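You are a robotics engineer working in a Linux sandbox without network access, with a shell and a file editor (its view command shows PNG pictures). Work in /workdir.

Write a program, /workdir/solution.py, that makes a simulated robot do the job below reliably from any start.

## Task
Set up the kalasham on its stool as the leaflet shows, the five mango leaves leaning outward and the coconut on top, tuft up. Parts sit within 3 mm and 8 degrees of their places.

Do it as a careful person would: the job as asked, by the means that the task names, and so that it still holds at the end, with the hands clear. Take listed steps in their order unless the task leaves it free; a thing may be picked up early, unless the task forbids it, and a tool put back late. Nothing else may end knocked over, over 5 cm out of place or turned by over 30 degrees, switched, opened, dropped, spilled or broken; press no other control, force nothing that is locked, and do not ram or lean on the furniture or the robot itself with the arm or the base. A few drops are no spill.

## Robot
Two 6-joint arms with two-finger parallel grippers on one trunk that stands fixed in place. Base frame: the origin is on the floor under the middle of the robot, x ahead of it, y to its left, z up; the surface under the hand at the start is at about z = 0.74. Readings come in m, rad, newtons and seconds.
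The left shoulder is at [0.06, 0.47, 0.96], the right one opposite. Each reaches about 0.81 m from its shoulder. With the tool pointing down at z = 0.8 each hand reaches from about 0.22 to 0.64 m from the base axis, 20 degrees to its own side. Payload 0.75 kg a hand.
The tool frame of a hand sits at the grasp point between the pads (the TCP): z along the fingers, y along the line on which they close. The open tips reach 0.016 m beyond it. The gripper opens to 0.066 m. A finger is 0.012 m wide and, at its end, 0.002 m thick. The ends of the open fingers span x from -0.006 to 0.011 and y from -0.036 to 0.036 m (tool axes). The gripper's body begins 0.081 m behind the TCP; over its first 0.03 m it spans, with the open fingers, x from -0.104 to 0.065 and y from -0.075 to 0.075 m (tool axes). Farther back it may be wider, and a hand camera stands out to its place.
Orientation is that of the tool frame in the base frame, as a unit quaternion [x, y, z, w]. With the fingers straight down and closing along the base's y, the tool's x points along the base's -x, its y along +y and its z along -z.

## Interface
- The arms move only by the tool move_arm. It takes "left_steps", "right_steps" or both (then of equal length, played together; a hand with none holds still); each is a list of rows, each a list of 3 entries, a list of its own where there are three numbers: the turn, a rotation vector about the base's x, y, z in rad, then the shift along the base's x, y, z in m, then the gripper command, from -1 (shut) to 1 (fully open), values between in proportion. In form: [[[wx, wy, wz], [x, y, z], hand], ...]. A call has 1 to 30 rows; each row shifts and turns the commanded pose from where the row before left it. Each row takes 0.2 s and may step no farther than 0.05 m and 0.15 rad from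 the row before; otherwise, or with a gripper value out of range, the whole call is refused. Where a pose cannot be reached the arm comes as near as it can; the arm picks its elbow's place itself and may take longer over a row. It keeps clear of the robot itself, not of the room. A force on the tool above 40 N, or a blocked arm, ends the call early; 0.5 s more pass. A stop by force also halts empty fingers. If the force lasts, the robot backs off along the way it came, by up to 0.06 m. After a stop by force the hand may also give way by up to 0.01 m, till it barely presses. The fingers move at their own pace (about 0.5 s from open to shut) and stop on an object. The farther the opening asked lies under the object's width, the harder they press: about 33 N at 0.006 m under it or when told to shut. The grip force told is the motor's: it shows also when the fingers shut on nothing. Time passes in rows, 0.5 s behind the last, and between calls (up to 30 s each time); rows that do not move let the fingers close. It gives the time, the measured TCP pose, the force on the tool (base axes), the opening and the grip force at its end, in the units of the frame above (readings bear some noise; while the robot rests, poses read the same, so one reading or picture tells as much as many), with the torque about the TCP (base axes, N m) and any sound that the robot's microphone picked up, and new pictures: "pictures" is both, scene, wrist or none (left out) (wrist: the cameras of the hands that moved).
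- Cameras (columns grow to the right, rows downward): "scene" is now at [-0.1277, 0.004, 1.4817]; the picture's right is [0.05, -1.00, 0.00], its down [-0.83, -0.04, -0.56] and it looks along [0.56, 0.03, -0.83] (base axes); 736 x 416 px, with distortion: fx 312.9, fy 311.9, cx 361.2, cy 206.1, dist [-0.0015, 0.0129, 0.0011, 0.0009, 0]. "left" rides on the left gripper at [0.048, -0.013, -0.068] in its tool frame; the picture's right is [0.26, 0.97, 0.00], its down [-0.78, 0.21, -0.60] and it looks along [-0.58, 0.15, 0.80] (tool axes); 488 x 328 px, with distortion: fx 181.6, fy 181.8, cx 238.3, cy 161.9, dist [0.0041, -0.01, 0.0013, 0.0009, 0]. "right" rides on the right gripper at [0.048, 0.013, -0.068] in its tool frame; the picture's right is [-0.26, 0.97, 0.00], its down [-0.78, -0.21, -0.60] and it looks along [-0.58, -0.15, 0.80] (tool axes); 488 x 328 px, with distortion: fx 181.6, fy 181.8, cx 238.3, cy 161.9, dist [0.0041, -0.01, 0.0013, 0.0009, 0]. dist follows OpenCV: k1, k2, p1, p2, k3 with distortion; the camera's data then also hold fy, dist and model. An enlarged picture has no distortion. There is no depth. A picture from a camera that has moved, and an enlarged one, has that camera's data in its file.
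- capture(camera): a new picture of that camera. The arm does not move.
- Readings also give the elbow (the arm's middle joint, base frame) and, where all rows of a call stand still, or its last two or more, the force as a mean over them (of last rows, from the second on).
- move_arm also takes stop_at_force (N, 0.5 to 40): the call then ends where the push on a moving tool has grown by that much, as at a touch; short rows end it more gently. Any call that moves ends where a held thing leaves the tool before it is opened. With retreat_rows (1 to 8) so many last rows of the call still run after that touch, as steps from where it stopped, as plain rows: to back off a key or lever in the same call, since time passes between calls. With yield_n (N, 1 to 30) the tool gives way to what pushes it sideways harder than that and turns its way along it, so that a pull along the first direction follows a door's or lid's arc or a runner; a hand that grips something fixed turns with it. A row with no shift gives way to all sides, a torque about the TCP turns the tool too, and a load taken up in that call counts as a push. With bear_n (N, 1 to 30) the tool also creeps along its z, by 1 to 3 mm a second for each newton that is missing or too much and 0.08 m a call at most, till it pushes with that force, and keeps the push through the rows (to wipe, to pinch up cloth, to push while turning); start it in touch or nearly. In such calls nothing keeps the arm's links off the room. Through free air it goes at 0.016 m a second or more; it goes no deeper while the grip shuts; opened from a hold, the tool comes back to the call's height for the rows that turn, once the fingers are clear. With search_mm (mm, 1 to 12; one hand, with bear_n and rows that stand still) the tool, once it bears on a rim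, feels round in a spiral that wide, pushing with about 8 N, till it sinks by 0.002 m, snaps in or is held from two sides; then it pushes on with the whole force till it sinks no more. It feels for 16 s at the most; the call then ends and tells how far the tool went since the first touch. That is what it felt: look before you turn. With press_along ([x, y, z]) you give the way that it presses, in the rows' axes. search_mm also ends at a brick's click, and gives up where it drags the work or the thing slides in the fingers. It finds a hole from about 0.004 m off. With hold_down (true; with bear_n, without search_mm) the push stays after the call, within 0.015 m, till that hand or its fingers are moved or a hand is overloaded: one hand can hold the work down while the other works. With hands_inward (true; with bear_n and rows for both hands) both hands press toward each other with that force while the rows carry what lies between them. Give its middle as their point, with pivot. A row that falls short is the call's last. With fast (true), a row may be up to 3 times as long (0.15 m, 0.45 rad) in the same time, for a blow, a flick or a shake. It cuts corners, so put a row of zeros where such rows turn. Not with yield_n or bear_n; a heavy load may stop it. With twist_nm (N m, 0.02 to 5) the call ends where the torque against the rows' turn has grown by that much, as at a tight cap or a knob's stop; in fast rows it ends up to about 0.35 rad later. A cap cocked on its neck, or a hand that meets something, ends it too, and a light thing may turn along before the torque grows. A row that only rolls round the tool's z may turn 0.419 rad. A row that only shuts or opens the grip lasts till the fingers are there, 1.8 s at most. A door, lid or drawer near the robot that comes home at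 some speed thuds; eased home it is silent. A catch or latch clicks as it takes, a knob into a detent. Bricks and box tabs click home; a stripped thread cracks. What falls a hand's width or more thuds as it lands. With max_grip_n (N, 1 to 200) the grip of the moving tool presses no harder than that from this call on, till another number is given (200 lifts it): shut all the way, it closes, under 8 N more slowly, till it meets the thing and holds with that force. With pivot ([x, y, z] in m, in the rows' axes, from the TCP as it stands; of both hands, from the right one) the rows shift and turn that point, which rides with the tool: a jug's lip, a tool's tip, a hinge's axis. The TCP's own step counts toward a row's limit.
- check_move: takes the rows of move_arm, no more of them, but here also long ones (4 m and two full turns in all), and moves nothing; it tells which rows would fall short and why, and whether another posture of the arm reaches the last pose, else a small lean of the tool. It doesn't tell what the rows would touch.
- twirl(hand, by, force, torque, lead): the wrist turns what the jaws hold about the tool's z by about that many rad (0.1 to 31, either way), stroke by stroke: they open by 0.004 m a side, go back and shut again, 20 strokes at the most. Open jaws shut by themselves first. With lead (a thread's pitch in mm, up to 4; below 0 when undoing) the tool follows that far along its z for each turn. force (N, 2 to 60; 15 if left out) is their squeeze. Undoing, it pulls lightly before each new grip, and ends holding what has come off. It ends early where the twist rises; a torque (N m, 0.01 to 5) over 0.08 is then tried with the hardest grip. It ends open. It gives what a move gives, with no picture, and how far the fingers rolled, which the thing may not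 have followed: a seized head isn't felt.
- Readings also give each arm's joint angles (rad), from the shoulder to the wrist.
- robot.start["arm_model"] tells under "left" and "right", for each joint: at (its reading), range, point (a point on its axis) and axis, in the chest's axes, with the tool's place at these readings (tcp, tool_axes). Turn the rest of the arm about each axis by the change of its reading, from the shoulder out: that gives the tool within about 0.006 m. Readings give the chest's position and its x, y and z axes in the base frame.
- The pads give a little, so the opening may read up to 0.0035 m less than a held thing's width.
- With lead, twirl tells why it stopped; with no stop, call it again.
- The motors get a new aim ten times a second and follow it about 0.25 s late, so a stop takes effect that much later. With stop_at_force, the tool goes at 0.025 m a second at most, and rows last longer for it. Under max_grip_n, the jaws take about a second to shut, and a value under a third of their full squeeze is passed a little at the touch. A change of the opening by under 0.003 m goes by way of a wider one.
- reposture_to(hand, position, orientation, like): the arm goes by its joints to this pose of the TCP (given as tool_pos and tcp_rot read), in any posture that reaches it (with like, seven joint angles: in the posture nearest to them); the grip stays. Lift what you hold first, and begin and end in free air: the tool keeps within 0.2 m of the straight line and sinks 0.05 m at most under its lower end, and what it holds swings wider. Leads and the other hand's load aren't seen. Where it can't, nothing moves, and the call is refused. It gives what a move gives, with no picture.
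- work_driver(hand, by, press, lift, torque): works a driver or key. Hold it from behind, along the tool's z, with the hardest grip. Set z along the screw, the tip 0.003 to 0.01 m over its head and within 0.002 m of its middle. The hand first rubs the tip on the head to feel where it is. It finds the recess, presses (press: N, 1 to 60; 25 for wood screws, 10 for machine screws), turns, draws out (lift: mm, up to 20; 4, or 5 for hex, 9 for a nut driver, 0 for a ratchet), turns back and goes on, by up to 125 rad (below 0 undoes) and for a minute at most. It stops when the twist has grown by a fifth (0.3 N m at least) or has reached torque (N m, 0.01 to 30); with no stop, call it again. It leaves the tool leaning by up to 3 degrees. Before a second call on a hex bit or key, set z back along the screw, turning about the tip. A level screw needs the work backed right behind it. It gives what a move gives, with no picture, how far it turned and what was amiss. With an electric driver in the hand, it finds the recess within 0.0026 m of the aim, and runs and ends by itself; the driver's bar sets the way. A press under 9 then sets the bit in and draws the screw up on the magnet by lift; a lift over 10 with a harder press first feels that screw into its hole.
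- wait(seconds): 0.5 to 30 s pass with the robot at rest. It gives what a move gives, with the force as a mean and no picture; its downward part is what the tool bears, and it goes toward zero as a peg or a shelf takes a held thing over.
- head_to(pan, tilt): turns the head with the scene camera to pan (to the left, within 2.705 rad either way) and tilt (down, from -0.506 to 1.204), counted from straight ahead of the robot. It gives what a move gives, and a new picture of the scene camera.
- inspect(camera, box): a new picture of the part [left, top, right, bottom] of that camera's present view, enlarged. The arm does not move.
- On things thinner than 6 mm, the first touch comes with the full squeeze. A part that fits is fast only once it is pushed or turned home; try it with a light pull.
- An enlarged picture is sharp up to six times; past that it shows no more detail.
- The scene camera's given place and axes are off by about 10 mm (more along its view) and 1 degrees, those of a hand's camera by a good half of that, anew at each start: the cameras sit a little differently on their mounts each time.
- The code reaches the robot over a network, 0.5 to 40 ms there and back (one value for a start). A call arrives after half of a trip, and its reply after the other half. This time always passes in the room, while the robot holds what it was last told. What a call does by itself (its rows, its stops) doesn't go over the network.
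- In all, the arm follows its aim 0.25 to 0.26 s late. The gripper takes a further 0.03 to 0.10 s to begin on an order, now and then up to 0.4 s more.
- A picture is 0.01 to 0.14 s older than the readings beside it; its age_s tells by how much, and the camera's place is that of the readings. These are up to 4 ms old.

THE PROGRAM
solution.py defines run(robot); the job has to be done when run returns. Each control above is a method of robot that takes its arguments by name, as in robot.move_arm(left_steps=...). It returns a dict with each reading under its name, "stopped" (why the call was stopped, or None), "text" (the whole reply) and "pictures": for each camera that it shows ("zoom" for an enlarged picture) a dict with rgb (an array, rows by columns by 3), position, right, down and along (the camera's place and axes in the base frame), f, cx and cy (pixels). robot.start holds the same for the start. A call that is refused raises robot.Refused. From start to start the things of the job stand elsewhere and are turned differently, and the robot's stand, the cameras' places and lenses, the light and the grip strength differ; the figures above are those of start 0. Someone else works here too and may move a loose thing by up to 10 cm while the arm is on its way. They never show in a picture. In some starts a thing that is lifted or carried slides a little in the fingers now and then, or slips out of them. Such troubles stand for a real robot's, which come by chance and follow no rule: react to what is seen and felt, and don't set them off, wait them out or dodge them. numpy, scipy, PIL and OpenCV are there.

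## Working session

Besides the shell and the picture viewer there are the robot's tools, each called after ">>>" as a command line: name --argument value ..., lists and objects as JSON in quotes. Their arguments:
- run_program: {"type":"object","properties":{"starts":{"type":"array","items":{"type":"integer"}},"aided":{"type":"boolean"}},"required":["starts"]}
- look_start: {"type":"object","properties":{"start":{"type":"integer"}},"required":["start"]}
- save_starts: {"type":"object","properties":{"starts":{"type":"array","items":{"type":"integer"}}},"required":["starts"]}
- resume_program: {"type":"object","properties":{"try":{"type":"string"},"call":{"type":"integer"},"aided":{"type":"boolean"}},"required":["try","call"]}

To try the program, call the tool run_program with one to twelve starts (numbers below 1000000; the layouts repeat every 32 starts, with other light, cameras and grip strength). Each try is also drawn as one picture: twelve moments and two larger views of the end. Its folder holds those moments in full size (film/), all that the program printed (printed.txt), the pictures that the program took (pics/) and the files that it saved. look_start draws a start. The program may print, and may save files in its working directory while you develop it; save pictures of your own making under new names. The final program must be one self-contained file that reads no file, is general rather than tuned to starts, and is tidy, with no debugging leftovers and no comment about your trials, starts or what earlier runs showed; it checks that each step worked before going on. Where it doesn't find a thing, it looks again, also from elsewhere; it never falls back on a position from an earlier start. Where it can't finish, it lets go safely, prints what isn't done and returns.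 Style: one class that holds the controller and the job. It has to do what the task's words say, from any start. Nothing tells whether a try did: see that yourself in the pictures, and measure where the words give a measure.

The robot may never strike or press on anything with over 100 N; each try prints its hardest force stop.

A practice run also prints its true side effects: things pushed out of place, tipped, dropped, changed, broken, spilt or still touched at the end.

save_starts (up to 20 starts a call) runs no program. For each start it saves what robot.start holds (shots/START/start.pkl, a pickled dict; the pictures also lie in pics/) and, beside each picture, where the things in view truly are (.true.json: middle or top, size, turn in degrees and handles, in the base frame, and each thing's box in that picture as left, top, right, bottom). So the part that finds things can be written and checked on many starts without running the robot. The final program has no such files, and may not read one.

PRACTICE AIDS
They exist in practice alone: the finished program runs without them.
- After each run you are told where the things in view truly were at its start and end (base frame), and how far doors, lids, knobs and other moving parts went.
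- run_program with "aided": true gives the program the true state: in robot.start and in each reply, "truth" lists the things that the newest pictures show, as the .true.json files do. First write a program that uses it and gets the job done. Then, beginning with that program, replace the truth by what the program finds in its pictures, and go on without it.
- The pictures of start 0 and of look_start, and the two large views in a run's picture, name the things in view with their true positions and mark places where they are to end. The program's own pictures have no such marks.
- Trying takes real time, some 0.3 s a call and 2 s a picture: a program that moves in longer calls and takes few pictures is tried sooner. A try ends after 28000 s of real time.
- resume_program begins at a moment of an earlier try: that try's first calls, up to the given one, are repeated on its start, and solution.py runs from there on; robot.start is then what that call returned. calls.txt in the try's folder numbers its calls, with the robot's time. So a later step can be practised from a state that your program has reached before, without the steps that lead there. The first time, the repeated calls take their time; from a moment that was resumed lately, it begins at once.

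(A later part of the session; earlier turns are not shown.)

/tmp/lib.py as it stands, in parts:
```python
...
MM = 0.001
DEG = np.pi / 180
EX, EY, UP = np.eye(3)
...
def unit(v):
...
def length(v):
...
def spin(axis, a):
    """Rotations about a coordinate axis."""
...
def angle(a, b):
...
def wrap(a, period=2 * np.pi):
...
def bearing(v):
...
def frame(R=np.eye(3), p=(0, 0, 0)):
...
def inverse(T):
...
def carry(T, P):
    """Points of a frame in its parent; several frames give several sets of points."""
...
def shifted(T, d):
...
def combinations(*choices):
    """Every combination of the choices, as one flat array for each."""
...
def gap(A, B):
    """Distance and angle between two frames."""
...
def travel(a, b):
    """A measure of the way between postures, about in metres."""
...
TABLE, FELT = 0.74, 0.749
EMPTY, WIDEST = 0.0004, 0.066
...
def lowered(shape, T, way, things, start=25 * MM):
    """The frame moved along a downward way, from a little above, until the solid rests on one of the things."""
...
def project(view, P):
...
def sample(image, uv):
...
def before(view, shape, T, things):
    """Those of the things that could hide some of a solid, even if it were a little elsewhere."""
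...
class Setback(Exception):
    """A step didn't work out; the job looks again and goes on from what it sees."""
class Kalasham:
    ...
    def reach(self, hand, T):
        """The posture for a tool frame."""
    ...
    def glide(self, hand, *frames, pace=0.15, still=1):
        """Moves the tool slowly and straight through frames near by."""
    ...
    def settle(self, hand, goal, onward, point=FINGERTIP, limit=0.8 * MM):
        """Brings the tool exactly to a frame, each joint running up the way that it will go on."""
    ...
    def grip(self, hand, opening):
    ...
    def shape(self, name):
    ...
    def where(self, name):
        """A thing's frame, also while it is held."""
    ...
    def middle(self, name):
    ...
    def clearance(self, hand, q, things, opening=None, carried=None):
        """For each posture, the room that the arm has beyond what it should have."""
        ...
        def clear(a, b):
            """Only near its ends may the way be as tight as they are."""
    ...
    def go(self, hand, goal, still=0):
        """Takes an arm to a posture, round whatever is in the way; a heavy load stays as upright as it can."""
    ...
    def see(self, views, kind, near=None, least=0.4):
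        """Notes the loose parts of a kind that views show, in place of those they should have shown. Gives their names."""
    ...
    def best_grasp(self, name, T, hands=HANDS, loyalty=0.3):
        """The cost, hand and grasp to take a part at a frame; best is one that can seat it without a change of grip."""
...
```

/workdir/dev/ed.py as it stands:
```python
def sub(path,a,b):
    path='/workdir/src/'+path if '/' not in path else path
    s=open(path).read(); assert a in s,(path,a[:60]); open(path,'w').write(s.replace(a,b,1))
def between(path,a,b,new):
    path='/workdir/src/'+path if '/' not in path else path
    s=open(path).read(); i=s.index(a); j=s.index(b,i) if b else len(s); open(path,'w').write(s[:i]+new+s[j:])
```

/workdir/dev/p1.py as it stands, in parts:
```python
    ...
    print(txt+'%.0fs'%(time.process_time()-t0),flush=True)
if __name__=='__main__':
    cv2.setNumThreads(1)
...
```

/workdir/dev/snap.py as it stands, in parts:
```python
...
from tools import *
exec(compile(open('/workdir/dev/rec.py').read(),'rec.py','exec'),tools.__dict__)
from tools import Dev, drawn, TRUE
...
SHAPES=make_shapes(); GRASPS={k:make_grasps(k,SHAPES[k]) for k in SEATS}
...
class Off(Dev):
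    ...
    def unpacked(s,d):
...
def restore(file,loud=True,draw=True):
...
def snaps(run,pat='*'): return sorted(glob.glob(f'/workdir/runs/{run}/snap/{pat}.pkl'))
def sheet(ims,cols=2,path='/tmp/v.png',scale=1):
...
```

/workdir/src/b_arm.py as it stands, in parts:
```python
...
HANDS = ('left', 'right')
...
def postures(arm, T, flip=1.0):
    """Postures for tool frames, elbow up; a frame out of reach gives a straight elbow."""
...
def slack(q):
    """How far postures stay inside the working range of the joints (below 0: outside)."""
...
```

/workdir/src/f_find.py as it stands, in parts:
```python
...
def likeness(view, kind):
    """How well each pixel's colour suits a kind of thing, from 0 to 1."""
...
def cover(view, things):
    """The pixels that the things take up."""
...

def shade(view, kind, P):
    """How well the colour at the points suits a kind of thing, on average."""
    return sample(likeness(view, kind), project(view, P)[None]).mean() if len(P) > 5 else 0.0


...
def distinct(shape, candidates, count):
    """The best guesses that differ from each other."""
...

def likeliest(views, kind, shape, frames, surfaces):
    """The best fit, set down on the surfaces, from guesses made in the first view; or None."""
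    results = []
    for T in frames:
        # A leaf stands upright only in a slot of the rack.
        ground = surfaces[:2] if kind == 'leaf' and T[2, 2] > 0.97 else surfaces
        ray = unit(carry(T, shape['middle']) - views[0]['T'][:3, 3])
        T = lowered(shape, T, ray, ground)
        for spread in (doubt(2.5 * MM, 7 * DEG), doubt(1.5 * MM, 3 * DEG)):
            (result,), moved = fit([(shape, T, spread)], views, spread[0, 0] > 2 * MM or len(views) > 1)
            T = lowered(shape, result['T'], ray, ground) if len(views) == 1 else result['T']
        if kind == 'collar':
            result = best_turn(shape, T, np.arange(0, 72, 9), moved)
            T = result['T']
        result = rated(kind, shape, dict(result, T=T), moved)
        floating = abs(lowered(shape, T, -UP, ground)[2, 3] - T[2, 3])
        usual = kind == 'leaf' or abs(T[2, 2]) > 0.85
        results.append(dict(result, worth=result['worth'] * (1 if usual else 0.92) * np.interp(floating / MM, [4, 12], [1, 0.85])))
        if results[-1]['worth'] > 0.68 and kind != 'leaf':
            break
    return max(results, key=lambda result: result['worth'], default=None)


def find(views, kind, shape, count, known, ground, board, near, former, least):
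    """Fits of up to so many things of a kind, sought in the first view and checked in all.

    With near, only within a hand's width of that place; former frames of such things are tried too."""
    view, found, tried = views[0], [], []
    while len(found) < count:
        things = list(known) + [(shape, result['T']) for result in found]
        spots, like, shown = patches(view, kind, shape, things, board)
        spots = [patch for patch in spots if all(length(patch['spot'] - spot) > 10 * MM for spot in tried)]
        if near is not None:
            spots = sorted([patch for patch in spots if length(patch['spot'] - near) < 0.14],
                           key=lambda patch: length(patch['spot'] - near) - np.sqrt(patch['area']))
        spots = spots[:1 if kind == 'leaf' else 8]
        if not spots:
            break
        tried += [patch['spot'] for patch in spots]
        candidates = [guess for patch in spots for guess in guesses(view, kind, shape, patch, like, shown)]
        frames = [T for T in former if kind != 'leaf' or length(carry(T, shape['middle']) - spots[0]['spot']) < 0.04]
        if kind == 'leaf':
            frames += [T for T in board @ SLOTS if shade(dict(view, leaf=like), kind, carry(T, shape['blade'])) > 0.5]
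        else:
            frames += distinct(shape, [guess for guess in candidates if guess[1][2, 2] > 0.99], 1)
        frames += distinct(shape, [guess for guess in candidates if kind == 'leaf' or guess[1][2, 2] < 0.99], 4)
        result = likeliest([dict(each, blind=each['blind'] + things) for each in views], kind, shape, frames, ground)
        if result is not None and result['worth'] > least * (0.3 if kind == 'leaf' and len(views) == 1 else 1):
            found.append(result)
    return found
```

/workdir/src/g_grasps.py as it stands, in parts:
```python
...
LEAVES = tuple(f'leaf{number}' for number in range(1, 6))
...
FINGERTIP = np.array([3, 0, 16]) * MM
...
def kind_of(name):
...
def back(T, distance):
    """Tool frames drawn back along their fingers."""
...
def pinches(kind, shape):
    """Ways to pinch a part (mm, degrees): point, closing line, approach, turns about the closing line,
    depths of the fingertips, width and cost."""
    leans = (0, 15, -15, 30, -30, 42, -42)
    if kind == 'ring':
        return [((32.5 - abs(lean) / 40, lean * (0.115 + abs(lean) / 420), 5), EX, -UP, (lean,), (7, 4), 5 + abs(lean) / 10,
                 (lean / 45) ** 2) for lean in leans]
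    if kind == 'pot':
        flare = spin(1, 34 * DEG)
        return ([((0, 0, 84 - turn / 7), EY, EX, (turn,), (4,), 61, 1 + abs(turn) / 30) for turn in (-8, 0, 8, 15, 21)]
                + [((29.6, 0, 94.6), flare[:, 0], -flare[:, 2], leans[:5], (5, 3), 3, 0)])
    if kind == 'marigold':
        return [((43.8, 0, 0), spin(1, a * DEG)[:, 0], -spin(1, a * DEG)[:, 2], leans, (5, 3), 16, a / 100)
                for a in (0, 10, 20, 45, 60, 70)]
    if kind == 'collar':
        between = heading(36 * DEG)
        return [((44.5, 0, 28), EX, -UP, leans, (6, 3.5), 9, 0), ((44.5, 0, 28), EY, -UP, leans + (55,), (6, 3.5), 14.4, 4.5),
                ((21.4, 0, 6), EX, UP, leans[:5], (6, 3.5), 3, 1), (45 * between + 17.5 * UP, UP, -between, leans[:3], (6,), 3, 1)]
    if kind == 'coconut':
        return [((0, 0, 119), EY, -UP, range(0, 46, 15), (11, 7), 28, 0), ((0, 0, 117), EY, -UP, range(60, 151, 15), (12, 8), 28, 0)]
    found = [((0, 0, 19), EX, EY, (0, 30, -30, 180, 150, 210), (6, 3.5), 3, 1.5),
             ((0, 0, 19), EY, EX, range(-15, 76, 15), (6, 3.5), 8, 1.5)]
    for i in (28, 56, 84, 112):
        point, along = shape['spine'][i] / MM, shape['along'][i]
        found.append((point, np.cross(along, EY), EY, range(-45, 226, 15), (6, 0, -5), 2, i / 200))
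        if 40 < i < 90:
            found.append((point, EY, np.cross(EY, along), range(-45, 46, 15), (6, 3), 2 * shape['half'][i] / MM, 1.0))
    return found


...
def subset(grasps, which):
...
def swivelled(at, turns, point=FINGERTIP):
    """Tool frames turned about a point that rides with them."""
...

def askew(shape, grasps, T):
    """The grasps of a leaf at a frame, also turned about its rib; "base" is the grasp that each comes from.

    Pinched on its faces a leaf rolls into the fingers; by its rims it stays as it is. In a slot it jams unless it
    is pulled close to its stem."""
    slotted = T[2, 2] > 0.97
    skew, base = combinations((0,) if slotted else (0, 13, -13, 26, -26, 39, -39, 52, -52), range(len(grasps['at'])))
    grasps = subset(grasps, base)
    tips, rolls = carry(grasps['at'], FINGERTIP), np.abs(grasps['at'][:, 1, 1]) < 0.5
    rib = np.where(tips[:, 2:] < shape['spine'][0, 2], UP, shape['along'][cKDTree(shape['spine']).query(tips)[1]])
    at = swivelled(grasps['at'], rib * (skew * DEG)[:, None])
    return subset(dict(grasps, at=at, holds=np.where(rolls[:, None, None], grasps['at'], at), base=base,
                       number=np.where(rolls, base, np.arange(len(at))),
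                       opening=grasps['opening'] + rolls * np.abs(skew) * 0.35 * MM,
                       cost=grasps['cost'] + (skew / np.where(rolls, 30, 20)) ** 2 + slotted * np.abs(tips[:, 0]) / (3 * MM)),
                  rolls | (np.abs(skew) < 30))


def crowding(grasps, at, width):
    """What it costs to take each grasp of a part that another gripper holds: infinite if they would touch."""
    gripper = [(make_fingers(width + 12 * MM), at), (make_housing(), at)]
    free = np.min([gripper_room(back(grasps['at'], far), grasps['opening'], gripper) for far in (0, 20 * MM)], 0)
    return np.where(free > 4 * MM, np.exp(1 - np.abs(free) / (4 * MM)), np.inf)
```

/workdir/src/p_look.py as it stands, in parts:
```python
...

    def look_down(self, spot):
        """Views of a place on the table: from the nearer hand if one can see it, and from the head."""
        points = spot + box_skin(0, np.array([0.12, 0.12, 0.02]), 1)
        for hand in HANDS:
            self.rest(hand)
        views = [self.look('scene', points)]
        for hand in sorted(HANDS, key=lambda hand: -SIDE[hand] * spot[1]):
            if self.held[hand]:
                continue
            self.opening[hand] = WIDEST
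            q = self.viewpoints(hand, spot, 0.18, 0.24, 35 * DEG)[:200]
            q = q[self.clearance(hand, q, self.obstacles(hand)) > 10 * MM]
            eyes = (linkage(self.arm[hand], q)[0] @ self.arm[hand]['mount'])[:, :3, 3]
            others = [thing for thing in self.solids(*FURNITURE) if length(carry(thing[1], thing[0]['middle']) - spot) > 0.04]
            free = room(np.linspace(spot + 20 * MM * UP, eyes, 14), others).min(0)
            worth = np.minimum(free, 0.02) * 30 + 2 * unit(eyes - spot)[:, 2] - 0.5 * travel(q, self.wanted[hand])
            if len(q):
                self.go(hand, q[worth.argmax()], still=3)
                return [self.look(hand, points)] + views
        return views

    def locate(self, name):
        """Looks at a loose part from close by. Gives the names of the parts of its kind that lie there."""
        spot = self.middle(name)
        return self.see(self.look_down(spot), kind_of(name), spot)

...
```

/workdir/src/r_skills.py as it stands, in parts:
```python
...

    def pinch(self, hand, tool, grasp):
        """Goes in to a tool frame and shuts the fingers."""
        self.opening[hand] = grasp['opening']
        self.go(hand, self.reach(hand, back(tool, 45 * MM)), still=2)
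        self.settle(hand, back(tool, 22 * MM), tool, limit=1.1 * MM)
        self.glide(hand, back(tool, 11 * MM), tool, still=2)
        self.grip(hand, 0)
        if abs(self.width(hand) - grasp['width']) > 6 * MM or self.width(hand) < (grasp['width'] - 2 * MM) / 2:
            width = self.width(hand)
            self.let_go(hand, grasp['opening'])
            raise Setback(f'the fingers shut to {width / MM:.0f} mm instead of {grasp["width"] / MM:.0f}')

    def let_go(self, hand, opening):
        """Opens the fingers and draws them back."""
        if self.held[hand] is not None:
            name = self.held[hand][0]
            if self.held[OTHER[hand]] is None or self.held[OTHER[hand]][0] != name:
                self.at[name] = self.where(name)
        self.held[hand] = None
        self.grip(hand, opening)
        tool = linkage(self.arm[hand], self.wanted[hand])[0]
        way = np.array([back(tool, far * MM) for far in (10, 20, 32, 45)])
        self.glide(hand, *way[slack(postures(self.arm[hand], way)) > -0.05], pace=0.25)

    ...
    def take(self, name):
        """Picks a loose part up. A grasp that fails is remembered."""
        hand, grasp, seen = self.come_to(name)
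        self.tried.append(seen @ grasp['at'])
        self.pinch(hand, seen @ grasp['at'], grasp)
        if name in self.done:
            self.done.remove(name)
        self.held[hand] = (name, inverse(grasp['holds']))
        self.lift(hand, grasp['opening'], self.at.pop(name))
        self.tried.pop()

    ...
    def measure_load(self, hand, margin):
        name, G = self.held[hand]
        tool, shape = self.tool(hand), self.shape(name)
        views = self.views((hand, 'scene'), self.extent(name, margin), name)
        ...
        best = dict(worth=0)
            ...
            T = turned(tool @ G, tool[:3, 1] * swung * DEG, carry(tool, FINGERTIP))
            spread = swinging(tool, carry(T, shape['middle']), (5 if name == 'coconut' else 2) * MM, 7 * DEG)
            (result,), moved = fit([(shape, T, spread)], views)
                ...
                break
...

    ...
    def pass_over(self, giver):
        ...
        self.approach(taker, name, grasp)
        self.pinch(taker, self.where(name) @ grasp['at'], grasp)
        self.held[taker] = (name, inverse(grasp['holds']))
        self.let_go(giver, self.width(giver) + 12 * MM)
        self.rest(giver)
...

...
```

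```bash
cd /workdir && cp -r src /tmp/src_028 && cat > /tmp/ed8.py <<'E'
import sys; sys.path.insert(0,'/workdir/dev')
from ed import *
sub('f_find.py','def shade(view, kind, P):','''def propped_guesses(views, shape, spot):
    """Frames about a spot in which a leaf, however it lies, would cover most green and least else in all the views."""
    rng, maps = np.random.default_rng(0), []
    P = shape['blade'][::5] - shape['middle']
    normals = np.cross(EY, shape['along'][cKDTree(shape['spine']).query(shape['blade'][::5])[1]])
    stem = np.outer([4, 12, 20], UP) * MM - shape['middle']
    for view in views:
        green = likeness(view, 'leaf')
        others = cover(view, [thing for thing in view['blind'] if thing[0] is shape])
        veil = cover(view, before(view, shape, frame(p=spot - shape['middle']), view['blind']))
        maps.append(cv2.GaussianBlur(green * (1 - others) - (1 - green) * (1 - veil), (0, 0), 1.5))

    def scores(T):
        Q, facets = carry(T, P), normals @ np.swapaxes(T[:, :3, :3], 1, 2)
        total = np.minimum(Q[..., 2].min(1) - TABLE, 0) / (20 * MM)
        for view, image in zip(views, maps):
            sight = (view['T'][:3, 3] - Q) / length(view['T'][:3, 3] - spot)
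            areas = np.abs((sight * facets).sum(-1)) / length(sight) ** 3 + 0.1
            total += (sample(image, project(view, Q)) * areas).mean(1)
            total += 0.1 * sample(likeness(view, 'ring'), project(view, carry(T, stem))).mean(1)
        return total

    sight = unit(views[0]['T'][:3, 3] - spot)
    T = frame(Rotation.from_quat(rng.standard_normal((20000, 4))).as_matrix(),
              spot + rng.normal(0, 12 * MM, (20000, 3)) + rng.uniform(-0.025, 0.045, (20000, 1)) * sight)
    T = T[np.argsort(-scores(T))[:200]]
    for step in np.geomspace(1, 0.1, 24):
        tries = np.repeat(T[:, None], 10, 1)
        turns = Rotation.from_rotvec(rng.normal(0, step * 10 * DEG, (len(T) * 9, 3)) * [1, 1, 1]).as_matrix()
        tries[:, 1:, :3, :3] = turns.reshape(-1, 9, 3, 3) @ T[:, None, :3, :3]
        tries[:, 1:, :3, 3] += rng.normal(0, step * 5 * MM, (len(T), 9, 3))
        worth = scores(tries.reshape(-1, 4, 4)).reshape(len(T), 10)
        T = tries[np.arange(len(T)), worth.argmax(1)]
    return list(zip(worth.max(1), T @ frame(p=-shape['middle'])))


def shade(view, kind, P):''')
sub('f_find.py','''def likeliest(views, kind, shape, frames, surfaces):
    """The best fit, set down on the surfaces, from guesses made in the first view; or None."""''','''def likeliest(views, kind, shape, frames, surfaces, set_down=True):
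    """The best fit from some guesses, or None. Guesses made in the first view alone are set down on the surfaces."""''')
sub('f_find.py','''        T = lowered(shape, T, ray, ground)
        for spread''','''        T = lowered(shape, T, ray, ground) if set_down else T
        for spread''')
sub('f_find.py','''        result = likeliest([dict(each, blind=each['blind'] + things) for each in views], kind, shape, frames, ground)
''','''        veiled = [dict(each, blind=each['blind'] + things) for each in views]
        result = likeliest(veiled, kind, shape, frames, ground)
        if kind == 'leaf' and len(views) > 1 and (result is None or result['worth'] < 0.7):
            frames = distinct(shape, propped_guesses(veiled, shape, spots[0]['spot']), 4)
            results = [result, likeliest(veiled, kind, shape, frames, ground, set_down=False)]
            result = max(filter(None, results), key=lambda result: result['worth'], default=None)
''')
E
python3 /tmp/ed8.py && cat > dev/f4.py <<'E'
"finds leaves again in logged two-view looks"
from snap import *
CASES='020_start67:52 020_start75:53 020_start75:57 020_start77:68 020_start83:50 020_start83:54 022_start108:413 022_start108:424 022_start108:439 022_start108:462 028_start139:281 028_start139:293 028_start139:330 028_start140:483 028_start140:487 028_start140:491 028_start140:495 028_start140:503 028_start148:360 028_start148:395 028_start148:486 028_start153:355 028_start153:423'.split()
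def one(c):
    run,n=c.split(':'); k,(views,kind,near)=restore(f'/workdir/runs/{run}/snap/{int(n):04d}_see.pkl',False); t0=time.process_time()
    views=[k.unpacked(v) for v in views]; f=k.see(views,kind,near)
    if not f: k.shots.append(np.hstack([cv2.resize(v['rgb'][...,::-1],(330,330)) for v in views]))
    print(c,k.lines[-1][16:],'%.0fs'%(time.process_time()-t0),flush=True); im=k.shots[-1]; cv2.putText(im,c,(4,14),0,.5,(0,255,255)); return im
if __name__=='__main__':
    from multiprocessing import Pool
    cv2.setNumThreads(1); sheet(Pool(2).map(one,sys.argv[1:] or CASES,1),4,scale=.7)
E
export OMP_NUM_THREADS=1 OPENBLAS_NUM_THREADS=1; time python3 dev/f4.py
```

```text
020_start67:52 [] 0s
020_start75:53  ['leaf1 0.76 err[ 2 -2  0] tilt 51/51', 'leaf3 0.79 err[ 4 -4 -2] tilt 41/41', 'leaf5 0.69 err[-2 -1 -1] tilt 57/55'] 22s
020_start75:57  ['leaf2 0.71 err[ 5 -3 -2] tilt 55/55', 'leaf3 0.81 err[ 3 -3 -1] tilt 41/41', 'leaf4 0.67 err[ 4  0 -1] tilt 61/62', 'leaf5 0.67 err[ 6  0 -5] tilt 59/66'] 29s
020_start77:68  ['leaf5 0.62 err[-1 -1  1] tilt 73/75'] 7s
020_start83:54  ['leaf2 0.85 err[-1  0  1] tilt 66/66', 'leaf4 0.71 err[-7 -1  5] tilt 63/63'] 9s
020_start83:50  ['leaf1 0.79 err[-4  3  5] tilt 76/76', 'leaf5 0.48 err[-7  4  8] tilt 67/76'] 13s
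022_start108:413  ['leaf4 0.74 err[ 2 -1  1] tilt 163/161'] 10s
022_start108:424  ['leaf4 0.78 err[-1 -2  3] tilt 166/161'] 10s
022_start108:439  ['leaf4 0.77 err[ 0 -2  2] tilt 167/161'] 9s
022_start108:462  ['leaf4 0.70 err[-2 -3  5] tilt 171/161'] 9s
028_start139:281  ['leaf1 0.83 err[ 3 -3 -2] tilt 41/41', 'leaf2 0.82 err[ 2 -2 -1] tilt 52/52', 'leaf3 0.78 err[ 2 -1  0] tilt 55/55'] 21s
028_start139:293  ['leaf1 0.82 err[ 3 -3 -2] tilt 41/41', 'leaf2 0.82 err[ 2 -2  0] tilt 52/52', 'leaf3 0.78 err[ 3 -2 -2] tilt 56/55'] 21s
028_start140:483  [] 0s
028_start140:487  [] 0s
028_start140:491  [] 0s
028_start140:495  [] 0s
028_start140:503  ['leaf5 0.41 err[-3  1  0] tilt 75/73'] 7s
028_start139:330  ['leaf1 0.89 err[ 1 -2  0] tilt 58/58', 'leaf2 0.78 err[ 2 -3 -1] tilt 41/41'] 20s
028_start148:360  ['leaf4 0.80 err[2 0 1] tilt 66/66', 'leaf5 0.75 err[  3  -2 -14] tilt 65/66'] 11s
028_start148:486  ['leaf5 0.76 err[ 1  2 -1] tilt 128/129'] 8s
028_start148:395  ['leaf4 0.82 err[1 0 1] tilt 66/66', 'leaf5 0.71 err[0 1 1] tilt 130/129'] 11s
028_start153:355  ['leaf5 0.66 err[ 5  1 -1] tilt 55/58'] 8s
028_start153:423  ['leaf3 0.61 err[-1  1  5] tilt 82/85'] 8s
real	2m6.088s
user	3m50.322s
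sys	0m5.873s
```

View /tmp/v.png

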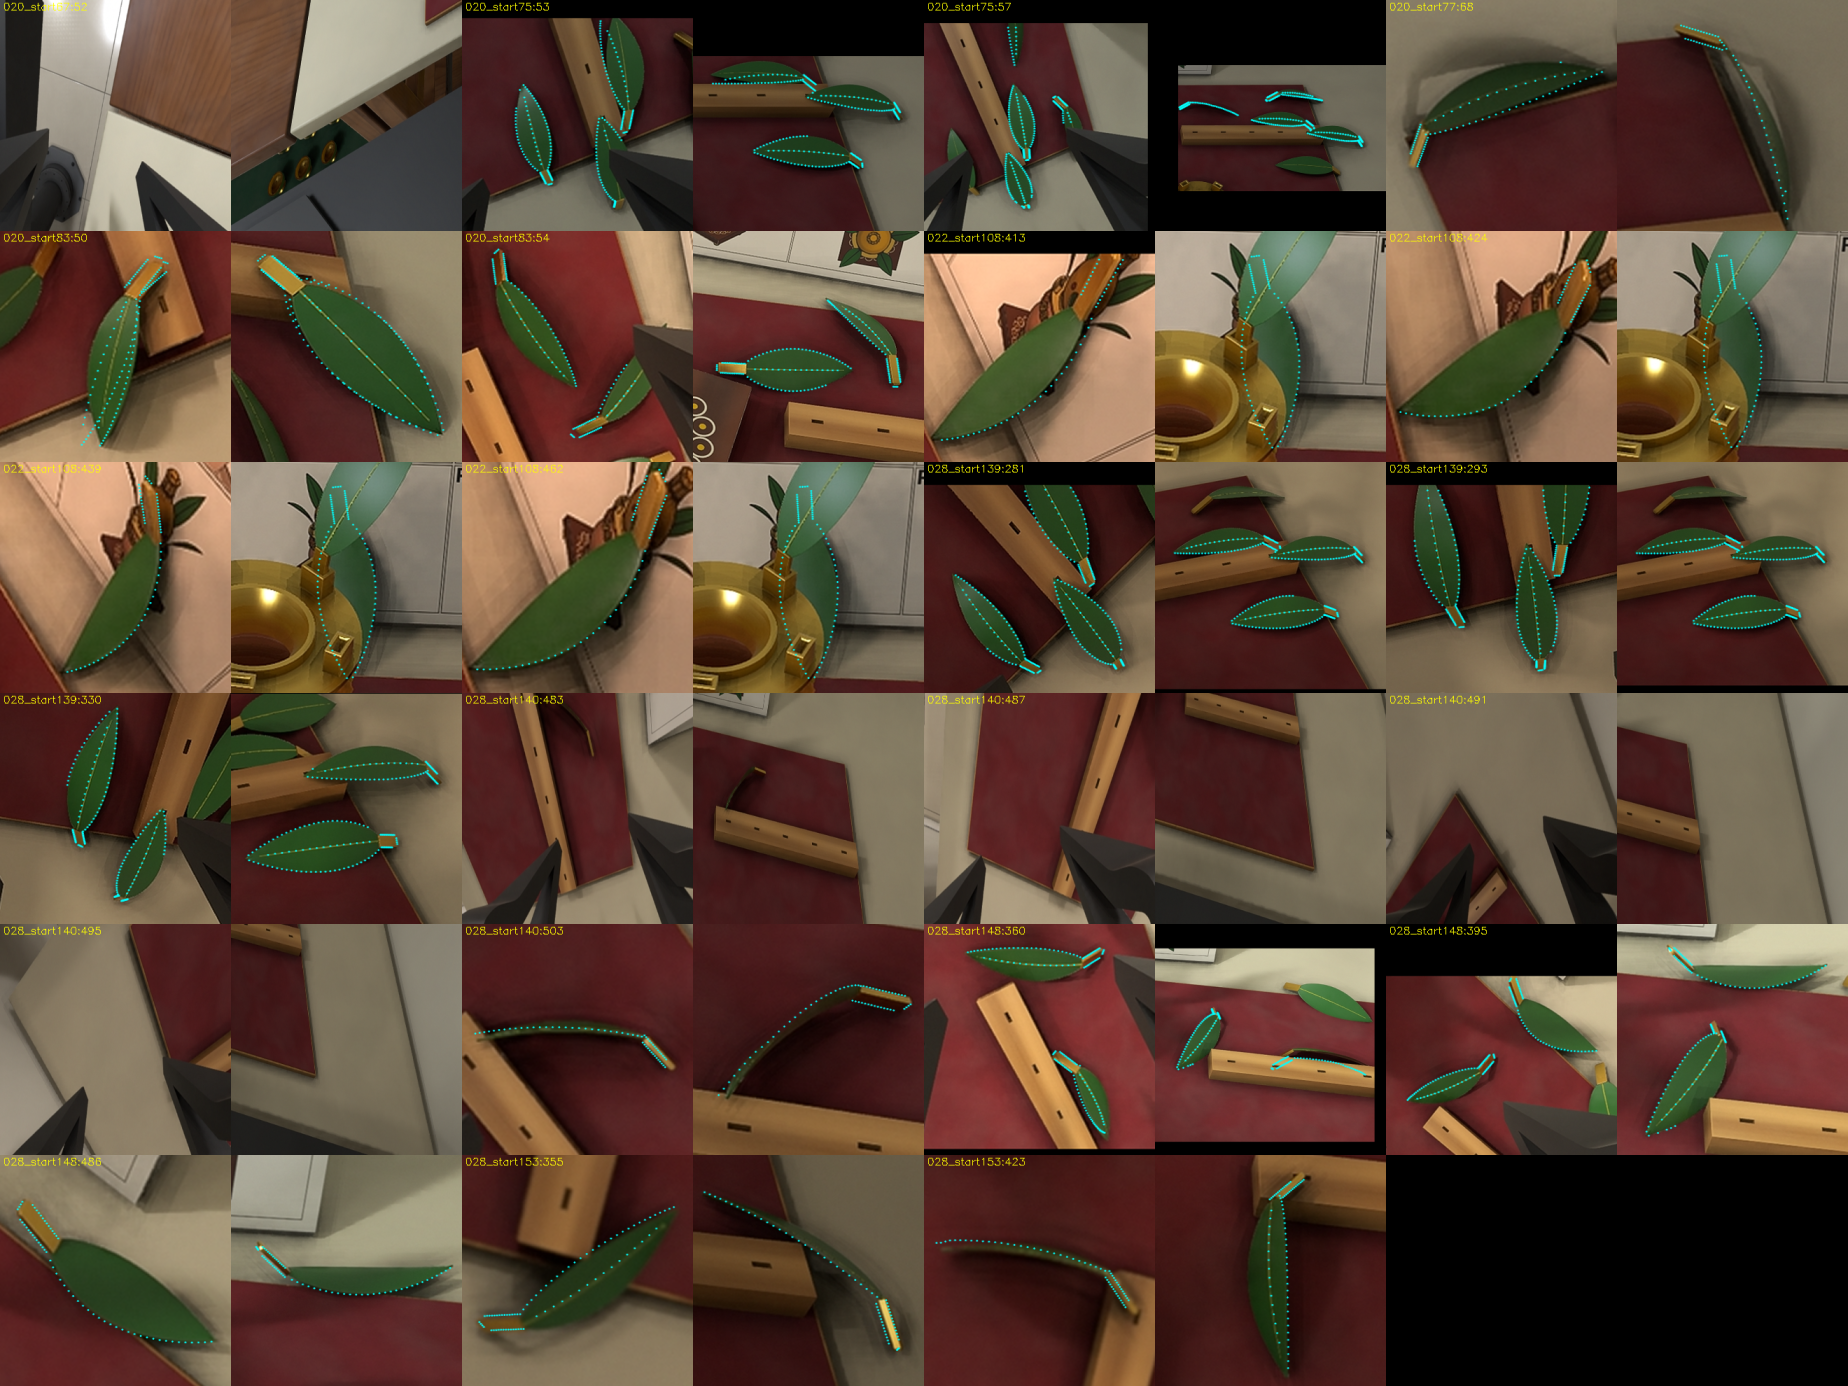

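```bash
cd /workdir; grep -n "def viewpoints" -A16 src/*.py | cut -d- -f3- | cut -c1-150; sed -n 1,125p src/n_route.py | grep -vE '^\s*$' | cut -c1-150
```

```text
src/n_route.py:118:    def viewpoints(self, hand, target, near, far, lowest, count=1500):
        """Postures within reach from which a hand's camera sees a point ahead of its fingers."""
        rise, distance = self.random.uniform(lowest, 85 * DEG, count), self.random.uniform(near, far, (count, 1))
        out = heading(self.random.uniform(0, 2 * np.pi, count)) * np.cos(rise)[:, None] + np.sin(rise)[:, None] * UP
        R = axes(-out, self.random.standard_normal((count, 3))) @ spin(0, -self.random.uniform(12, 24, count) * DEG)
        q = postures(self.arm[hand], frame(R, target + out * distance) @ inverse(self.arm[hand]['mount']))
        return q[slack(q) > 0.08]

    # ------------------------------------------------------------ keeping clear
    def shape(self, name):
        return self.shapes[kind_of(name)]
    def holder(self, name):
        return next((hand for hand in HANDS if self.held[hand] and self.held[hand][0] == name), None)
    def where(self, name):
        """A thing's frame, also while it is held."""
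        hand = self.holder(name)
        return self.at[name] if hand is None else self.tool(hand) @ self.held[hand][1]
    def note(self, name, T):
        if kind_of(name) in ('ring', 'marigold') and T[2, 2] < 0:
            T = T @ frame(spin(0, np.pi))
        hand = self.holder(name)
        if hand is None:
            self.at[name] = T
        else:
            self.held[hand] = (name, inverse(self.tool(hand)) @ T)
    def middle(self, name):
        return carry(self.where(name), self.shape(name)['middle'])
    def solids(self, *but):
        """The things that stand or lie somewhere, with their frames."""
        return [(self.shape(name), T) for name, T in self.at.items() if name not in but]
    def limbs(self, hand, q=None, opening=None):
        """An arm's parts with their frames, the fingers first."""
        T, elbow = linkage(self.arm[hand], self.posture(hand) if q is None else q)
        wrist = carry(T, -WRIST_TO_TCP * UP)
        return [(make_fingers(self.width(hand) if opening is None else opening), T), (make_housing(), T),
                (make_limb(elbow, wrist), np.eye(4)), (make_limb(self.arm[hand]['shoulder'], elbow), np.eye(4))]
    def loads(self, *but):
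        """What the hands hold, with its frames."""
        return [(self.shape(held[0]), self.where(held[0])) for held in self.held.values() if held and held[0] not in but]
    def obstacles(self, hand):
        return self.solids() + self.limbs(OTHER[hand]) + self.loads(*(self.held[hand] or ())[:1])
    def clearance(self, hand, q, things, opening=None, carried=None):
        """For each posture, the room that the arm has beyond what it should have."""
        T, elbow = linkage(self.arm[hand], q)
        if opening is None:
            opening = max(self.width(hand), self.opening[hand])
        forearm = np.linspace(elbow, carry(T, -WRIST_TO_TCP * UP), 7, axis=-2)
        free = np.minimum(gripper_room(T, opening, things), room(forearm, things, 0.08).min(-1) - 0.05)
        if carried is not None:
            free = np.minimum(free, room(carry(T @ carried[1], self.shape(carried[0])['sparse']), things).min(-1) - 4 * MM)
        return free
    def sway(self, hand, a, b, q):
        """How far postures tip the tool beyond what the change from posture a to b calls for."""
        a, b, q = (linkage(self.arm[hand], posture)[0][..., 2, :3] for posture in (a, b, q))
        return (angle(q, a) + angle(q, b) - angle(a, b)) / 2
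    def route(self, hand, goal, sway):
        """Corners of a clear way to a posture on which the tool sways no more than so far, or None."""
        arm, start, things = self.arm[hand], self.posture(hand), self.obstacles(hand)
        least = min(self.clearance(hand, np.array([start, goal]), things, carried=self.held[hand]).min() - 2 * MM, 0)
        def clear(a, b):
            """Only near its ends may the way be as tight as they are."""
            q = np.linspace(a, b, int(travel(a, b) / 0.012) + 2)
            needed = np.minimum(least + 0.15 * np.minimum(travel(q, start), travel(q, goal)), 10 * MM)
            return self.sway(hand, start, goal, q).max() < sway and all(
                (self.clearance(hand, q[part], things, carried=self.held[hand]) >= needed[part]).all()
                for part in (slice(1, None, 5), slice(None)))
        if clear(start, goal):
            return [goal]
        reached = ([[start]], [[goal]])
        for attempt in range(160):
            mine, theirs = reached[attempt % 2], reached[1 - attempt % 2]
            way = mine[self.random.integers(len(mine))] if attempt > 40 else mine[0]
            step = self.random.normal([0, -0.3, 0, 0, 0, 0], [0.12, 0.15, 0.25, 0.2, 0.25, 0.2])
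            step += self.random.uniform(0, 0.3) * (rest_posture(hand) - way[-1])
            via = np.clip(way[-1] + step * self.random.uniform(0.4, 1 + attempt / 60), LOWEST, HIGHEST)
            if sway < np.pi:
                last, T = linkage(arm, [way[-1], via])[0]
                via = postures(arm, frame(spin(2, self.random.normal(0, 0.5)) @ last[:3, :3], T[:3, 3]))
            if slack(via) < 0 or not clear(way[-1], via):
                continue
            mine.append(way + [via])
            for rest in sorted(theirs, key=lambda other: travel(other[-1], via))[:3]:
                if clear(via, rest[-1]):
                    corners = way + [via] + rest[::-1]
                    return (corners[::-1] if attempt % 2 else corners)[1:]
        return None
    def go(self, hand, goal, still=0):
        """Takes an arm to a posture, round whatever is in the way; a heavy load stays as upright as it can."""
        if travel(goal, self.wanted[hand]) < 1e-3 and not still:
            return
        heavy = self.held[hand] and self.held[hand][0] in HEAVY
        for sway in (14 * DEG, 28 * DEG, 4) if heavy else (4,):
            corners = self.route(hand, goal, sway)
            if corners is not None:
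                self.move(hand, corners, 0.7 if self.held[hand] else 1.0, still)
                return self.learn(hand, 0.5) if still else None
        raise Setback(f'no clear way for the {hand} arm')
    def rest(self, hand):
        """Takes an arm out of the way, without tipping what it holds."""
        if not self.held[hand]:
            return self.go(hand, rest_posture(hand))
        tool, spots = self.tool(hand), self.random.uniform((0.28, 0.2, 0.92), (0.5, 0.45, 1.05), (400, 3))
        R = spin(2, self.random.normal(0, 1, len(spots))) @ tool[:3, :3]
        q = postures(self.arm[hand], frame(R, spots * [1, SIDE[hand], 1]))
        q = q[slack(q) > 0.1]
        q = q[np.argsort(travel(q, self.wanted[hand]))[:40]]
        q = q[self.clearance(hand, q, self.obstacles(hand), carried=self.held[hand]) > 13 * MM]
        self.go(hand, q[0] if len(q) else rest_posture(hand), still=3)
    def viewpoints(self, hand, target, near, far, lowest, count=1500):
        """Postures within reach from which a hand's camera sees a point ahead of its fingers."""
        rise, distance = self.random.uniform(lowest, 85 * DEG, count), self.random.uniform(near, far, (count, 1))
        out = heading(self.random.uniform(0, 2 * np.pi, count)) * np.cos(rise)[:, None] + np.sin(rise)[:, None] * UP
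        R = axes(-out, self.random.standard_normal((count, 3))) @ spin(0, -self.random.uniform(12, 24, count) * DEG)
        q = postures(self.arm[hand], frame(R, target + out * distance) @ inverse(self.arm[hand]['mount']))
        return q[slack(q) > 0.08]
```

```bash
cd /workdir && cat > /tmp/ed9.py <<'E'
import sys; sys.path.insert(0,'/workdir/dev')
from ed import *
sub('f_find.py',"rng.normal(0, step * 10 * DEG, (len(T) * 9, 3)) * [1, 1, 1])","rng.normal(0, step * 10 * DEG, (len(T) * 9, 3)))")
between('f_find.py',"        floating = abs(lowered","        if results[-1]['worth'] > 0.68","""        floating = (T - lowered(shape, T, -UP, ground))[2, 3]
        likely = np.interp(floating / MM, [-12, -5, 4, 12], [0.6, 1, 1, 0.85]) * (1 if kind == 'leaf' or abs(T[2, 2]) > 0.85 else 0.92)
        results.append(dict(result, worth=result['worth'] * likely))
""")
sub('f_find.py',"""        if result is not None and result['worth'] > least * (0.3 if kind == 'leaf' and len(views) == 1 else 1):
            found.append(result)
""","""        if result is None or result['worth'] < least * (0.3 if kind == 'leaf' and len(views) == 1 else 1):
            continue
        if all(length(carry(result['T'] - T, shape['middle'])) > 12 * MM for other, T in things if other is shape):
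            found.append(result)
""")
sub('p_look.py','''    def look_down(self, spot):
        """Views of a place on the table: from the nearer hand if one can see it, and from the head."""
''','''    def look_down(self, spot, face=None):
        """Views of a place on the table: from the nearer hand if one can see it, and from the head.

        The hand looks from above, and a little along the normal of a face; with none, from the head's side."""
        face = unit(np.cross(UP, self.head[:3, 3] - spot)) if face is None else face
''')
sub('p_look.py',"""            worth = np.minimum(free, 0.02) * 30 + 2 * unit(eyes - spot)[:, 2] - 0.5 * travel(q, self.wanted[hand])
""","""            sight = unit(eyes - spot)
            worth = (np.minimum(free, 0.02) * 30 + 2 * sight[:, 2] + 1.5 * np.minimum(np.abs(sight @ face), 0.55)
                     - 0.5 * travel(q, self.wanted[hand]) + self.random.uniform(0, 0.1, len(q)))
""")
sub('p_look.py',"""        spot = self.middle(name)
        return self.see(self.look_down(spot), kind_of(name), spot)""","""        spot, R = self.middle(name), self.at[name][:3, :3]
        face = R @ np.cross(EY, self.shapes['leaf']['along'][64]) if name in LEAVES else UP
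        return self.see(self.look_down(spot, face), kind_of(name), spot)""")
# grasps
sub('g_grasps.py',"""             ((0, 0, 19), EY, EX, range(-15, 76, 15), (6, 3.5), 8, 1.5)]""","""             ((0, 0, 19), EY, EX, range(-15, 76, 15), (6, 3.5), 8, 1.5),
             ((0, 0, 12), EX, UP, range(-60, 61, 30), (6,), 3, 1.5), ((0, 0, 12), EY, EX, range(195, 346, 15), (6,), 8, 1.5)]""")
between('g_grasps.py','def askew(','def crowding(','''def askew(shape, grasps, T):
    """The grasps of a leaf at a frame, also turned about its rib; "base" is the grasp that each comes from.

    Pinched askew, a leaf rolls till it lies flat between the pads; one taken by its rims may also stay as it is.
    In a slot it jams unless it is pulled close to its stem."""
    slotted = T[2, 2] > 0.97
    skew, base = combinations((0,) if slotted else (0, 13, -13, 26, -26, 39, -39, 52, -52), range(len(grasps['at'])))
    grasps = subset(grasps, base)
    tips, faces, rims = carry(grasps['at'], FINGERTIP), np.abs(grasps['at'][:, 1, 1]) < 0.5, grasps['width'] > 20 * MM
    i, stem = cKDTree(shape['spine']).query(tips)[1], tips[:, 2] < shape['spine'][0, 2] + 2 * MM
    rib, rolls = np.where(stem[:, None], UP, shape['along'][i]), rims & (skew != 0)
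    at = swivelled(grasps['at'], rib * (skew * DEG)[:, None])
    rolled = swivelled(back(grasps['at'], -4 * MM), rib * np.sign(skew)[:, None] * 90 * DEG, FINGERTIP - 9 * MM * UP)
    caught = (shape['half'][i] + np.sign(grasps['at'][:, 1, 2]) * tips[:, 1]) * np.cos(skew * DEG)
    cost = (skew / 30) ** 2 + 1.8 * rolls + slotted * np.abs(tips[:, 0]) / (3 * MM)
    return subset(dict(grasps, at=at, holds=np.where(rolls[:, None, None], rolled, grasps['at']), base=base,
                       number=np.where(rolls, np.arange(len(at)) + len(at), base), cost=grasps['cost'] + cost,
                       width=np.where(rolls, 2 * MM, grasps['width']), opening=grasps['opening'] + faces * np.abs(skew) * 0.35 * MM),
                  np.where(faces, stem | (caught > 6 * MM), np.abs(skew) < 30))


''')
between('r_skills.py','    def pinch(','    def let_go(','''    def pinch(self, hand, tool, grasp):
        """Goes in to a tool frame and shuts the fingers. Gives the part's frame in the tool's, as it should be then."""
        self.opening[hand] = grasp['opening']
        self.go(hand, self.reach(hand, back(tool, 45 * MM)), still=2)
        self.settle(hand, back(tool, 22 * MM), tool, limit=1.1 * MM)
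        self.glide(hand, back(tool, 11 * MM), tool, still=2)
        self.grip(hand, 0)
        width = self.width(hand)
        if abs(width - grasp['width']) < 6 * MM and width > max(grasp['width'] / 2 - MM, 1.6 * EMPTY):
            return inverse(grasp['holds'])
        if 'base' in grasp and abs(width - self.grasps['leaf']['width'][grasp['base']]) < 6 * MM < width:
            return inverse(grasp['at'])
        self.let_go(hand, grasp['opening'])
        raise Setback(f'the fingers shut to {width / MM:.0f} mm instead of {grasp["width"] / MM:.0f}')

''')
sub('r_skills.py',"""        self.pinch(hand, seen @ grasp['at'], grasp)
        if name in self.done:
            self.done.remove(name)
        self.held[hand] = (name, inverse(grasp['holds']))
""","""        self.held[hand] = (name, self.pinch(hand, seen @ grasp['at'], grasp))
        if name in self.done:
            self.done.remove(name)
""")
sub('r_skills.py',"""        self.pinch(taker, self.where(name) @ grasp['at'], grasp)
        self.held[taker] = (name, inverse(grasp['holds']))
""","""        self.held[taker] = (name, self.pinch(taker, self.where(name) @ grasp['at'], grasp))
""")
sub('r_skills.py',"(5 if name == 'coconut' else 2) * MM, 7 * DEG)","dict(coconut=5, leaf=3).get(kind_of(name), 2) * MM, 7 * DEG)")
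E
python3 /tmp/ed9.py; cat > /tmp/c.py <<'E'
import sys; sys.path.insert(0,'/workdir/dev')
from snap import *
sh=SHAPES['leaf']; g=GRASPS['leaf']; print(len(g['at']),[(w,int((np.abs(g['width']*1000-w)<.6).sum())) for w in (2,3,8)])
a=askew(sh,g,frame(spin(1,1.0))); print(len(a['at']))
r=np.flatnonzero(a['number']>len(g['at']))
for j in r[::len(r)//8]:
    H=a['holds'][j]; tip=carry(H,FINGERTIP); i=cKDTree(sh['spine']).query(tip)[1]
    print('closing.normal %.2f'%(H[:3,1]@np.cross(EY,sh['along'][i])),'off plane %.1f'%((tip-sh['spine'][i])@np.cross(EY,sh['along'][i])*1000),'depth %.1f'%(np.sign(H[1,2])*tip[1]*1000),'turn from at %.0f'%(gap(H,a['at'][j])[1]/DEG),'cost %.1f'%a['cost'][j])
for run,n in (('028_start148',489),('028_start153',522),('028_start153',511),('028_start139',303),('028_start139',321),('028_start158',303),('028_start158',324),('028_start148',300)):
    f=[x for x in snaps(run,'*review') if int(os.path.basename(x)[:4])>=n][0]; k,_=restore(f,False); k.tried=[]; k.relays.clear()
    for name in [x for x in LEAVES if x in k.at and x not in k.done]:
        t0=time.process_time(); c,h,b=k.best_grasp(name,k.at[name])
        print(run,n,name,'tilt %.0f'%(angle(k.at[name][:3,2],UP)/DEG),'%.1f'%c,h,'' if h is None else 'w%.0f/%.0f tip %s own %.1f'%(b['width']*1000,g['width'][b['base']]*1000,(carry(b['at'],FINGERTIP)*1000).round(),b['cost']),'%.1fs'%(time.process_time()-t0))
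E
export OMP_NUM_THREADS=1 OPENBLAS_NUM_THREADS=1; python3 /tmp/c.py
```

```text
480 [(2, 360), (3, 26), (8, 38)]
3848
closing.normal -1.00 off plane 0.7 depth 6.2 turn from at 77 cost 3.0
closing.normal -1.00 off plane 0.7 depth 6.2 turn from at 77 cost 3.0
closing.normal 1.00 off plane 0.7 depth 6.2 turn from at 77 cost 3.0
closing.normal 1.00 off plane 0.7 depth 6.2 turn from at 77 cost 3.0
closing.normal -1.00 off plane 0.7 depth 6.2 turn from at 64 cost 3.6
closing.normal -1.00 off plane 0.7 depth 6.2 turn from at 64 cost 3.6
closing.normal 1.00 off plane 0.7 depth 6.2 turn from at 64 cost 3.6
closing.normal 1.00 off plane 0.7 depth 6.2 turn from at 64 cost 3.6
028_start148 489 leaf5 tilt 129 inf None  0.2s
028_start153 522 leaf4 tilt 130 19.1 left w3/3 tip [ 0. -5. 15.] own 2.3 2.2s
028_start153 511 leaf4 tilt 65 5.4 right w2/34 tip [20.  0. 49.] own 3.8 4.1s
028_start139 303 leaf1 tilt 48 7.9 right w2/2 tip [45.  2. 77.] own 1.5 2.4s
028_start139 303 leaf2 tilt 52 2.8 right w34/34 tip [21.  0. 49.] own 1.2 0.5s
028_start139 303 leaf3 tilt 56 8.4 right w8/8 tip [ 3.  0. 17.] own 2.4 0.3s
028_start139 303 leaf4 tilt 65 3.9 right w2/34 tip [23.  0. 47.] own 3.0 0.4s
028_start139 321 leaf1 tilt 48 8.0 right w2/2 tip [45.  2. 77.] own 1.5 2.2s
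028_start139 321 leaf2 tilt 52 3.0 right w34/34 tip [21.  0. 49.] own 1.2 0.5s
028_start139 321 leaf3 tilt 61 4.0 right w2/34 tip [21.  0. 49.] own 3.2 0.4s
028_start139 321 leaf4 tilt 55 12.4 right w2/34 tip [21.  0. 49.] own 3.2 0.3s
028_start158 303 leaf1 tilt 66 7.0 right w2/2 tip [19.  0. 51.] own 1.5 1.9s
028_start158 303 leaf2 tilt 50 6.2 right w34/34 tip [24.  0. 49.] own 1.0 0.3s
028_start158 303 leaf3 tilt 59 6.6 right w34/34 tip [22.  0. 51.] own 1.2 0.2s
028_start158 303 leaf5 tilt 56 8.4 right w2/2 tip [ 7.  4. 36.] own 2.6 0.4s
028_start158 324 leaf1 tilt 66 7.0 right w2/2 tip [19.  0. 51.] own 1.5 1.9s
028_start158 324 leaf2 tilt 50 6.2 right w34/34 tip [24.  0. 49.] own 1.0 0.3s
028_start158 324 leaf3 tilt 60 6.6 right w34/34 tip [22.  0. 51.] own 1.2 0.2s
028_start158 324 leaf5 tilt 56 8.4 right w2/2 tip [ 7.  4. 36.] own 2.6 0.4s
028_start148 300 leaf1 tilt 57 9.4 right w2/34 tip [21.  0. 49.] own 3.8 1.9s
028_start148 300 leaf2 tilt 60 6.4 right w34/34 tip [21.  0. 50.] own 1.2 0.4s
028_start148 300 leaf4 tilt 65 7.1 right w2/2 tip [ 9.  0. 39.] own 1.3 0.3s
```

```bash
cd /workdir && cat > /tmp/ed10.py <<'E'
import sys; sys.path.insert(0,'/workdir/dev')
from ed import *
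sub('g_grasps.py',"""    rolled = swivelled(back(grasps['at'], -4 * MM), rib * np.sign(skew)[:, None] * 90 * DEG, FINGERTIP - 9 * MM * UP)
""","""    roll = frame(Rotation.from_rotvec(rib * np.sign(skew)[:, None] * 90 * DEG).as_matrix(), shape['spine'][i])
    rolled = roll @ shifted(back(grasps['at'], -4 * MM), -shape['spine'][i])
""")
E
python3 /tmp/ed10.py; cat > dev/p3.py <<'E'
"tells why a leaf cannot be grasped at a snapshot"
from snap import *
def why(k,name):
    T=k.at[name]; g=askew(k.shapes['leaf'],k.grasps['leaf'],T); tools=T@g['at']; m=k.middle(name); txt=''
    for h in HANDS:
        sh=k.arm[h]['shoulder']
        if length((m-sh)[:2])>.8: continue
        q=postures(k.arm[h],np.stack([back(tools,f) for f in (0,.01,.025,.06)],1)); ok=slack(q).min(1)>0.04
        axis=carry(T,k.shapes['leaf']['spine'][-1])-T[:3,3]
        txt+='\n  %s dist %.3f dir %.0f reach %d'%(h,length((m-sh)[:2]),wrap(bearing(axis)-bearing(m-sh))/DEG,ok.sum())
        if not ok.any(): continue
        F={x:np.min([k.clearance(h,q[ok,i],[(k.shape(x),k.at[x])],g['opening'][ok]) for i in range(4)],0) for x in k.at}
        tot=np.min(list(F.values()),0)
        for i in np.argsort(-tot)[:4]: txt+='\n      w%.0f lean %.0f tip %s '%(g['width'][ok][i]*1000,angle(tools[ok][i,:3,2],-UP)/DEG,(carry(g['at'][ok][i],FINGERTIP)*1000).round())+' '.join('%s %.1f'%(x,F[x][i]*1000) for x in F if F[x][i]<.001)
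    return '%s at %s tilt %.0f roll %.0f'%(name,m.round(3),angle(T[:3,2],UP)/DEG,np.arcsin(T[2,1])/DEG)+txt
if __name__=='__main__':
    for a in sys.argv[1:]:
        run,n=a.split(':'); f=[x for x in snaps(run,'*review') if int(os.path.basename(x)[:4])>=int(n)][0]; k,_=restore(f,False)
        for name in [x for x in LEAVES if x in k.at and x not in k.done]: print(a,why(k,name))
        print('leaflet',k.at['leaflet'][:3,3],'board',k.at['board'][:3,3])
E
export OMP_NUM_THREADS=1 OPENBLAS_NUM_THREADS=1; python3 dev/p3.py 028_start148:489 028_start153:522; sed -n 1,70p src/b_arm.py | grep -E "^(LOWEST|HIGHEST|[A-Z_, ]+ =)"; python3 dev/mont.py 2 700 runs/028_start148/film/11*.png runs/028_start153/film/11*.png
```

```text
028_start148:489 leaf5 at [ 0.666 -0.232  0.761] tilt 129 roll 14
  right dist 0.653 dir -106 reach 445
      w3 lean 28 tip [ 0. -5. 15.] board -2.8
      w3 lean 28 tip [ 0. -5. 15.] board -2.8
      w3 lean 38 tip [ 0. -5. 15.] board -3.4
      w3 lean 49 tip [ 0. -5. 15.] board -3.5
leaflet [ 0.69  -0.004  0.74 ] board [ 0.495 -0.057  0.749]
028_start153:522 leaf4 at [ 0.531 -0.036  0.765] tilt 130 roll -0
  left dist 0.690 dir -105 reach 169
      w3 lean 52 tip [ 0. -5. 15.] board -1.5
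      w3 lean 42 tip [ 0. -3. 21.] board -4.4
      w3 lean 52 tip [ 0. -3. 21.] board -4.6
      w2 lean 38 tip [30. -6. 63.] board -4.7 table -0.2 leaf2 -2.7 leaf4 -0.8
  right dist 0.640 dir 166 reach 410
      w3 lean 53 tip [ 0.  3. 19.] board -4.2
      w3 lean 53 tip [ 0.  6. 19.] board -4.2
      w2 lean 37 tip [41.  6. 73.] board -4.5 leaf4 0.4
      w2 lean 50 tip [43. -5. 75.] board -4.5
leaflet [ 0.665 -0.066  0.74 ] board [ 0.451 -0.005  0.749]
HANDS = ('left', 'right')
SIDE = {'left': 1.0, 'right': -1.0}
OTHER = {'left': 'right', 'right': 'left'}
LOWEST = np.array([-2.0, -1.2, 0.42, -2.95, 0.22, -2.95])
HIGHEST = np.array([2.0, 1.17, 2.85, 2.95, 2.1, 2.95])
WRIST_TO_TCP = 0.1997
FLANGE = np.array([[0, 0, 1.0], [0, 1, 0], [-1, 0, 0]])
ERROR_SPREAD = np.r_[[0.015] * 3, [0.05] * 3, [4 * MM] * 3, [2 * MM] * 3, [6 * MM] * 3, [0.01] * 3]
FRICTION = np.array([4.5, 12, 5, 2, 2, 4]) / 1000
SAG = np.array([0, 50, 25, 120, 50, 0]) / 1000
RUN_UP = np.array([10, 16, 16, 30, 26, 30]) / 1000
    M = spin(1, np.pi / 2 - shoulder - fold - bend) @ spin(2, -waist) @ T[..., :3, :3] @ FLANGE.T
```

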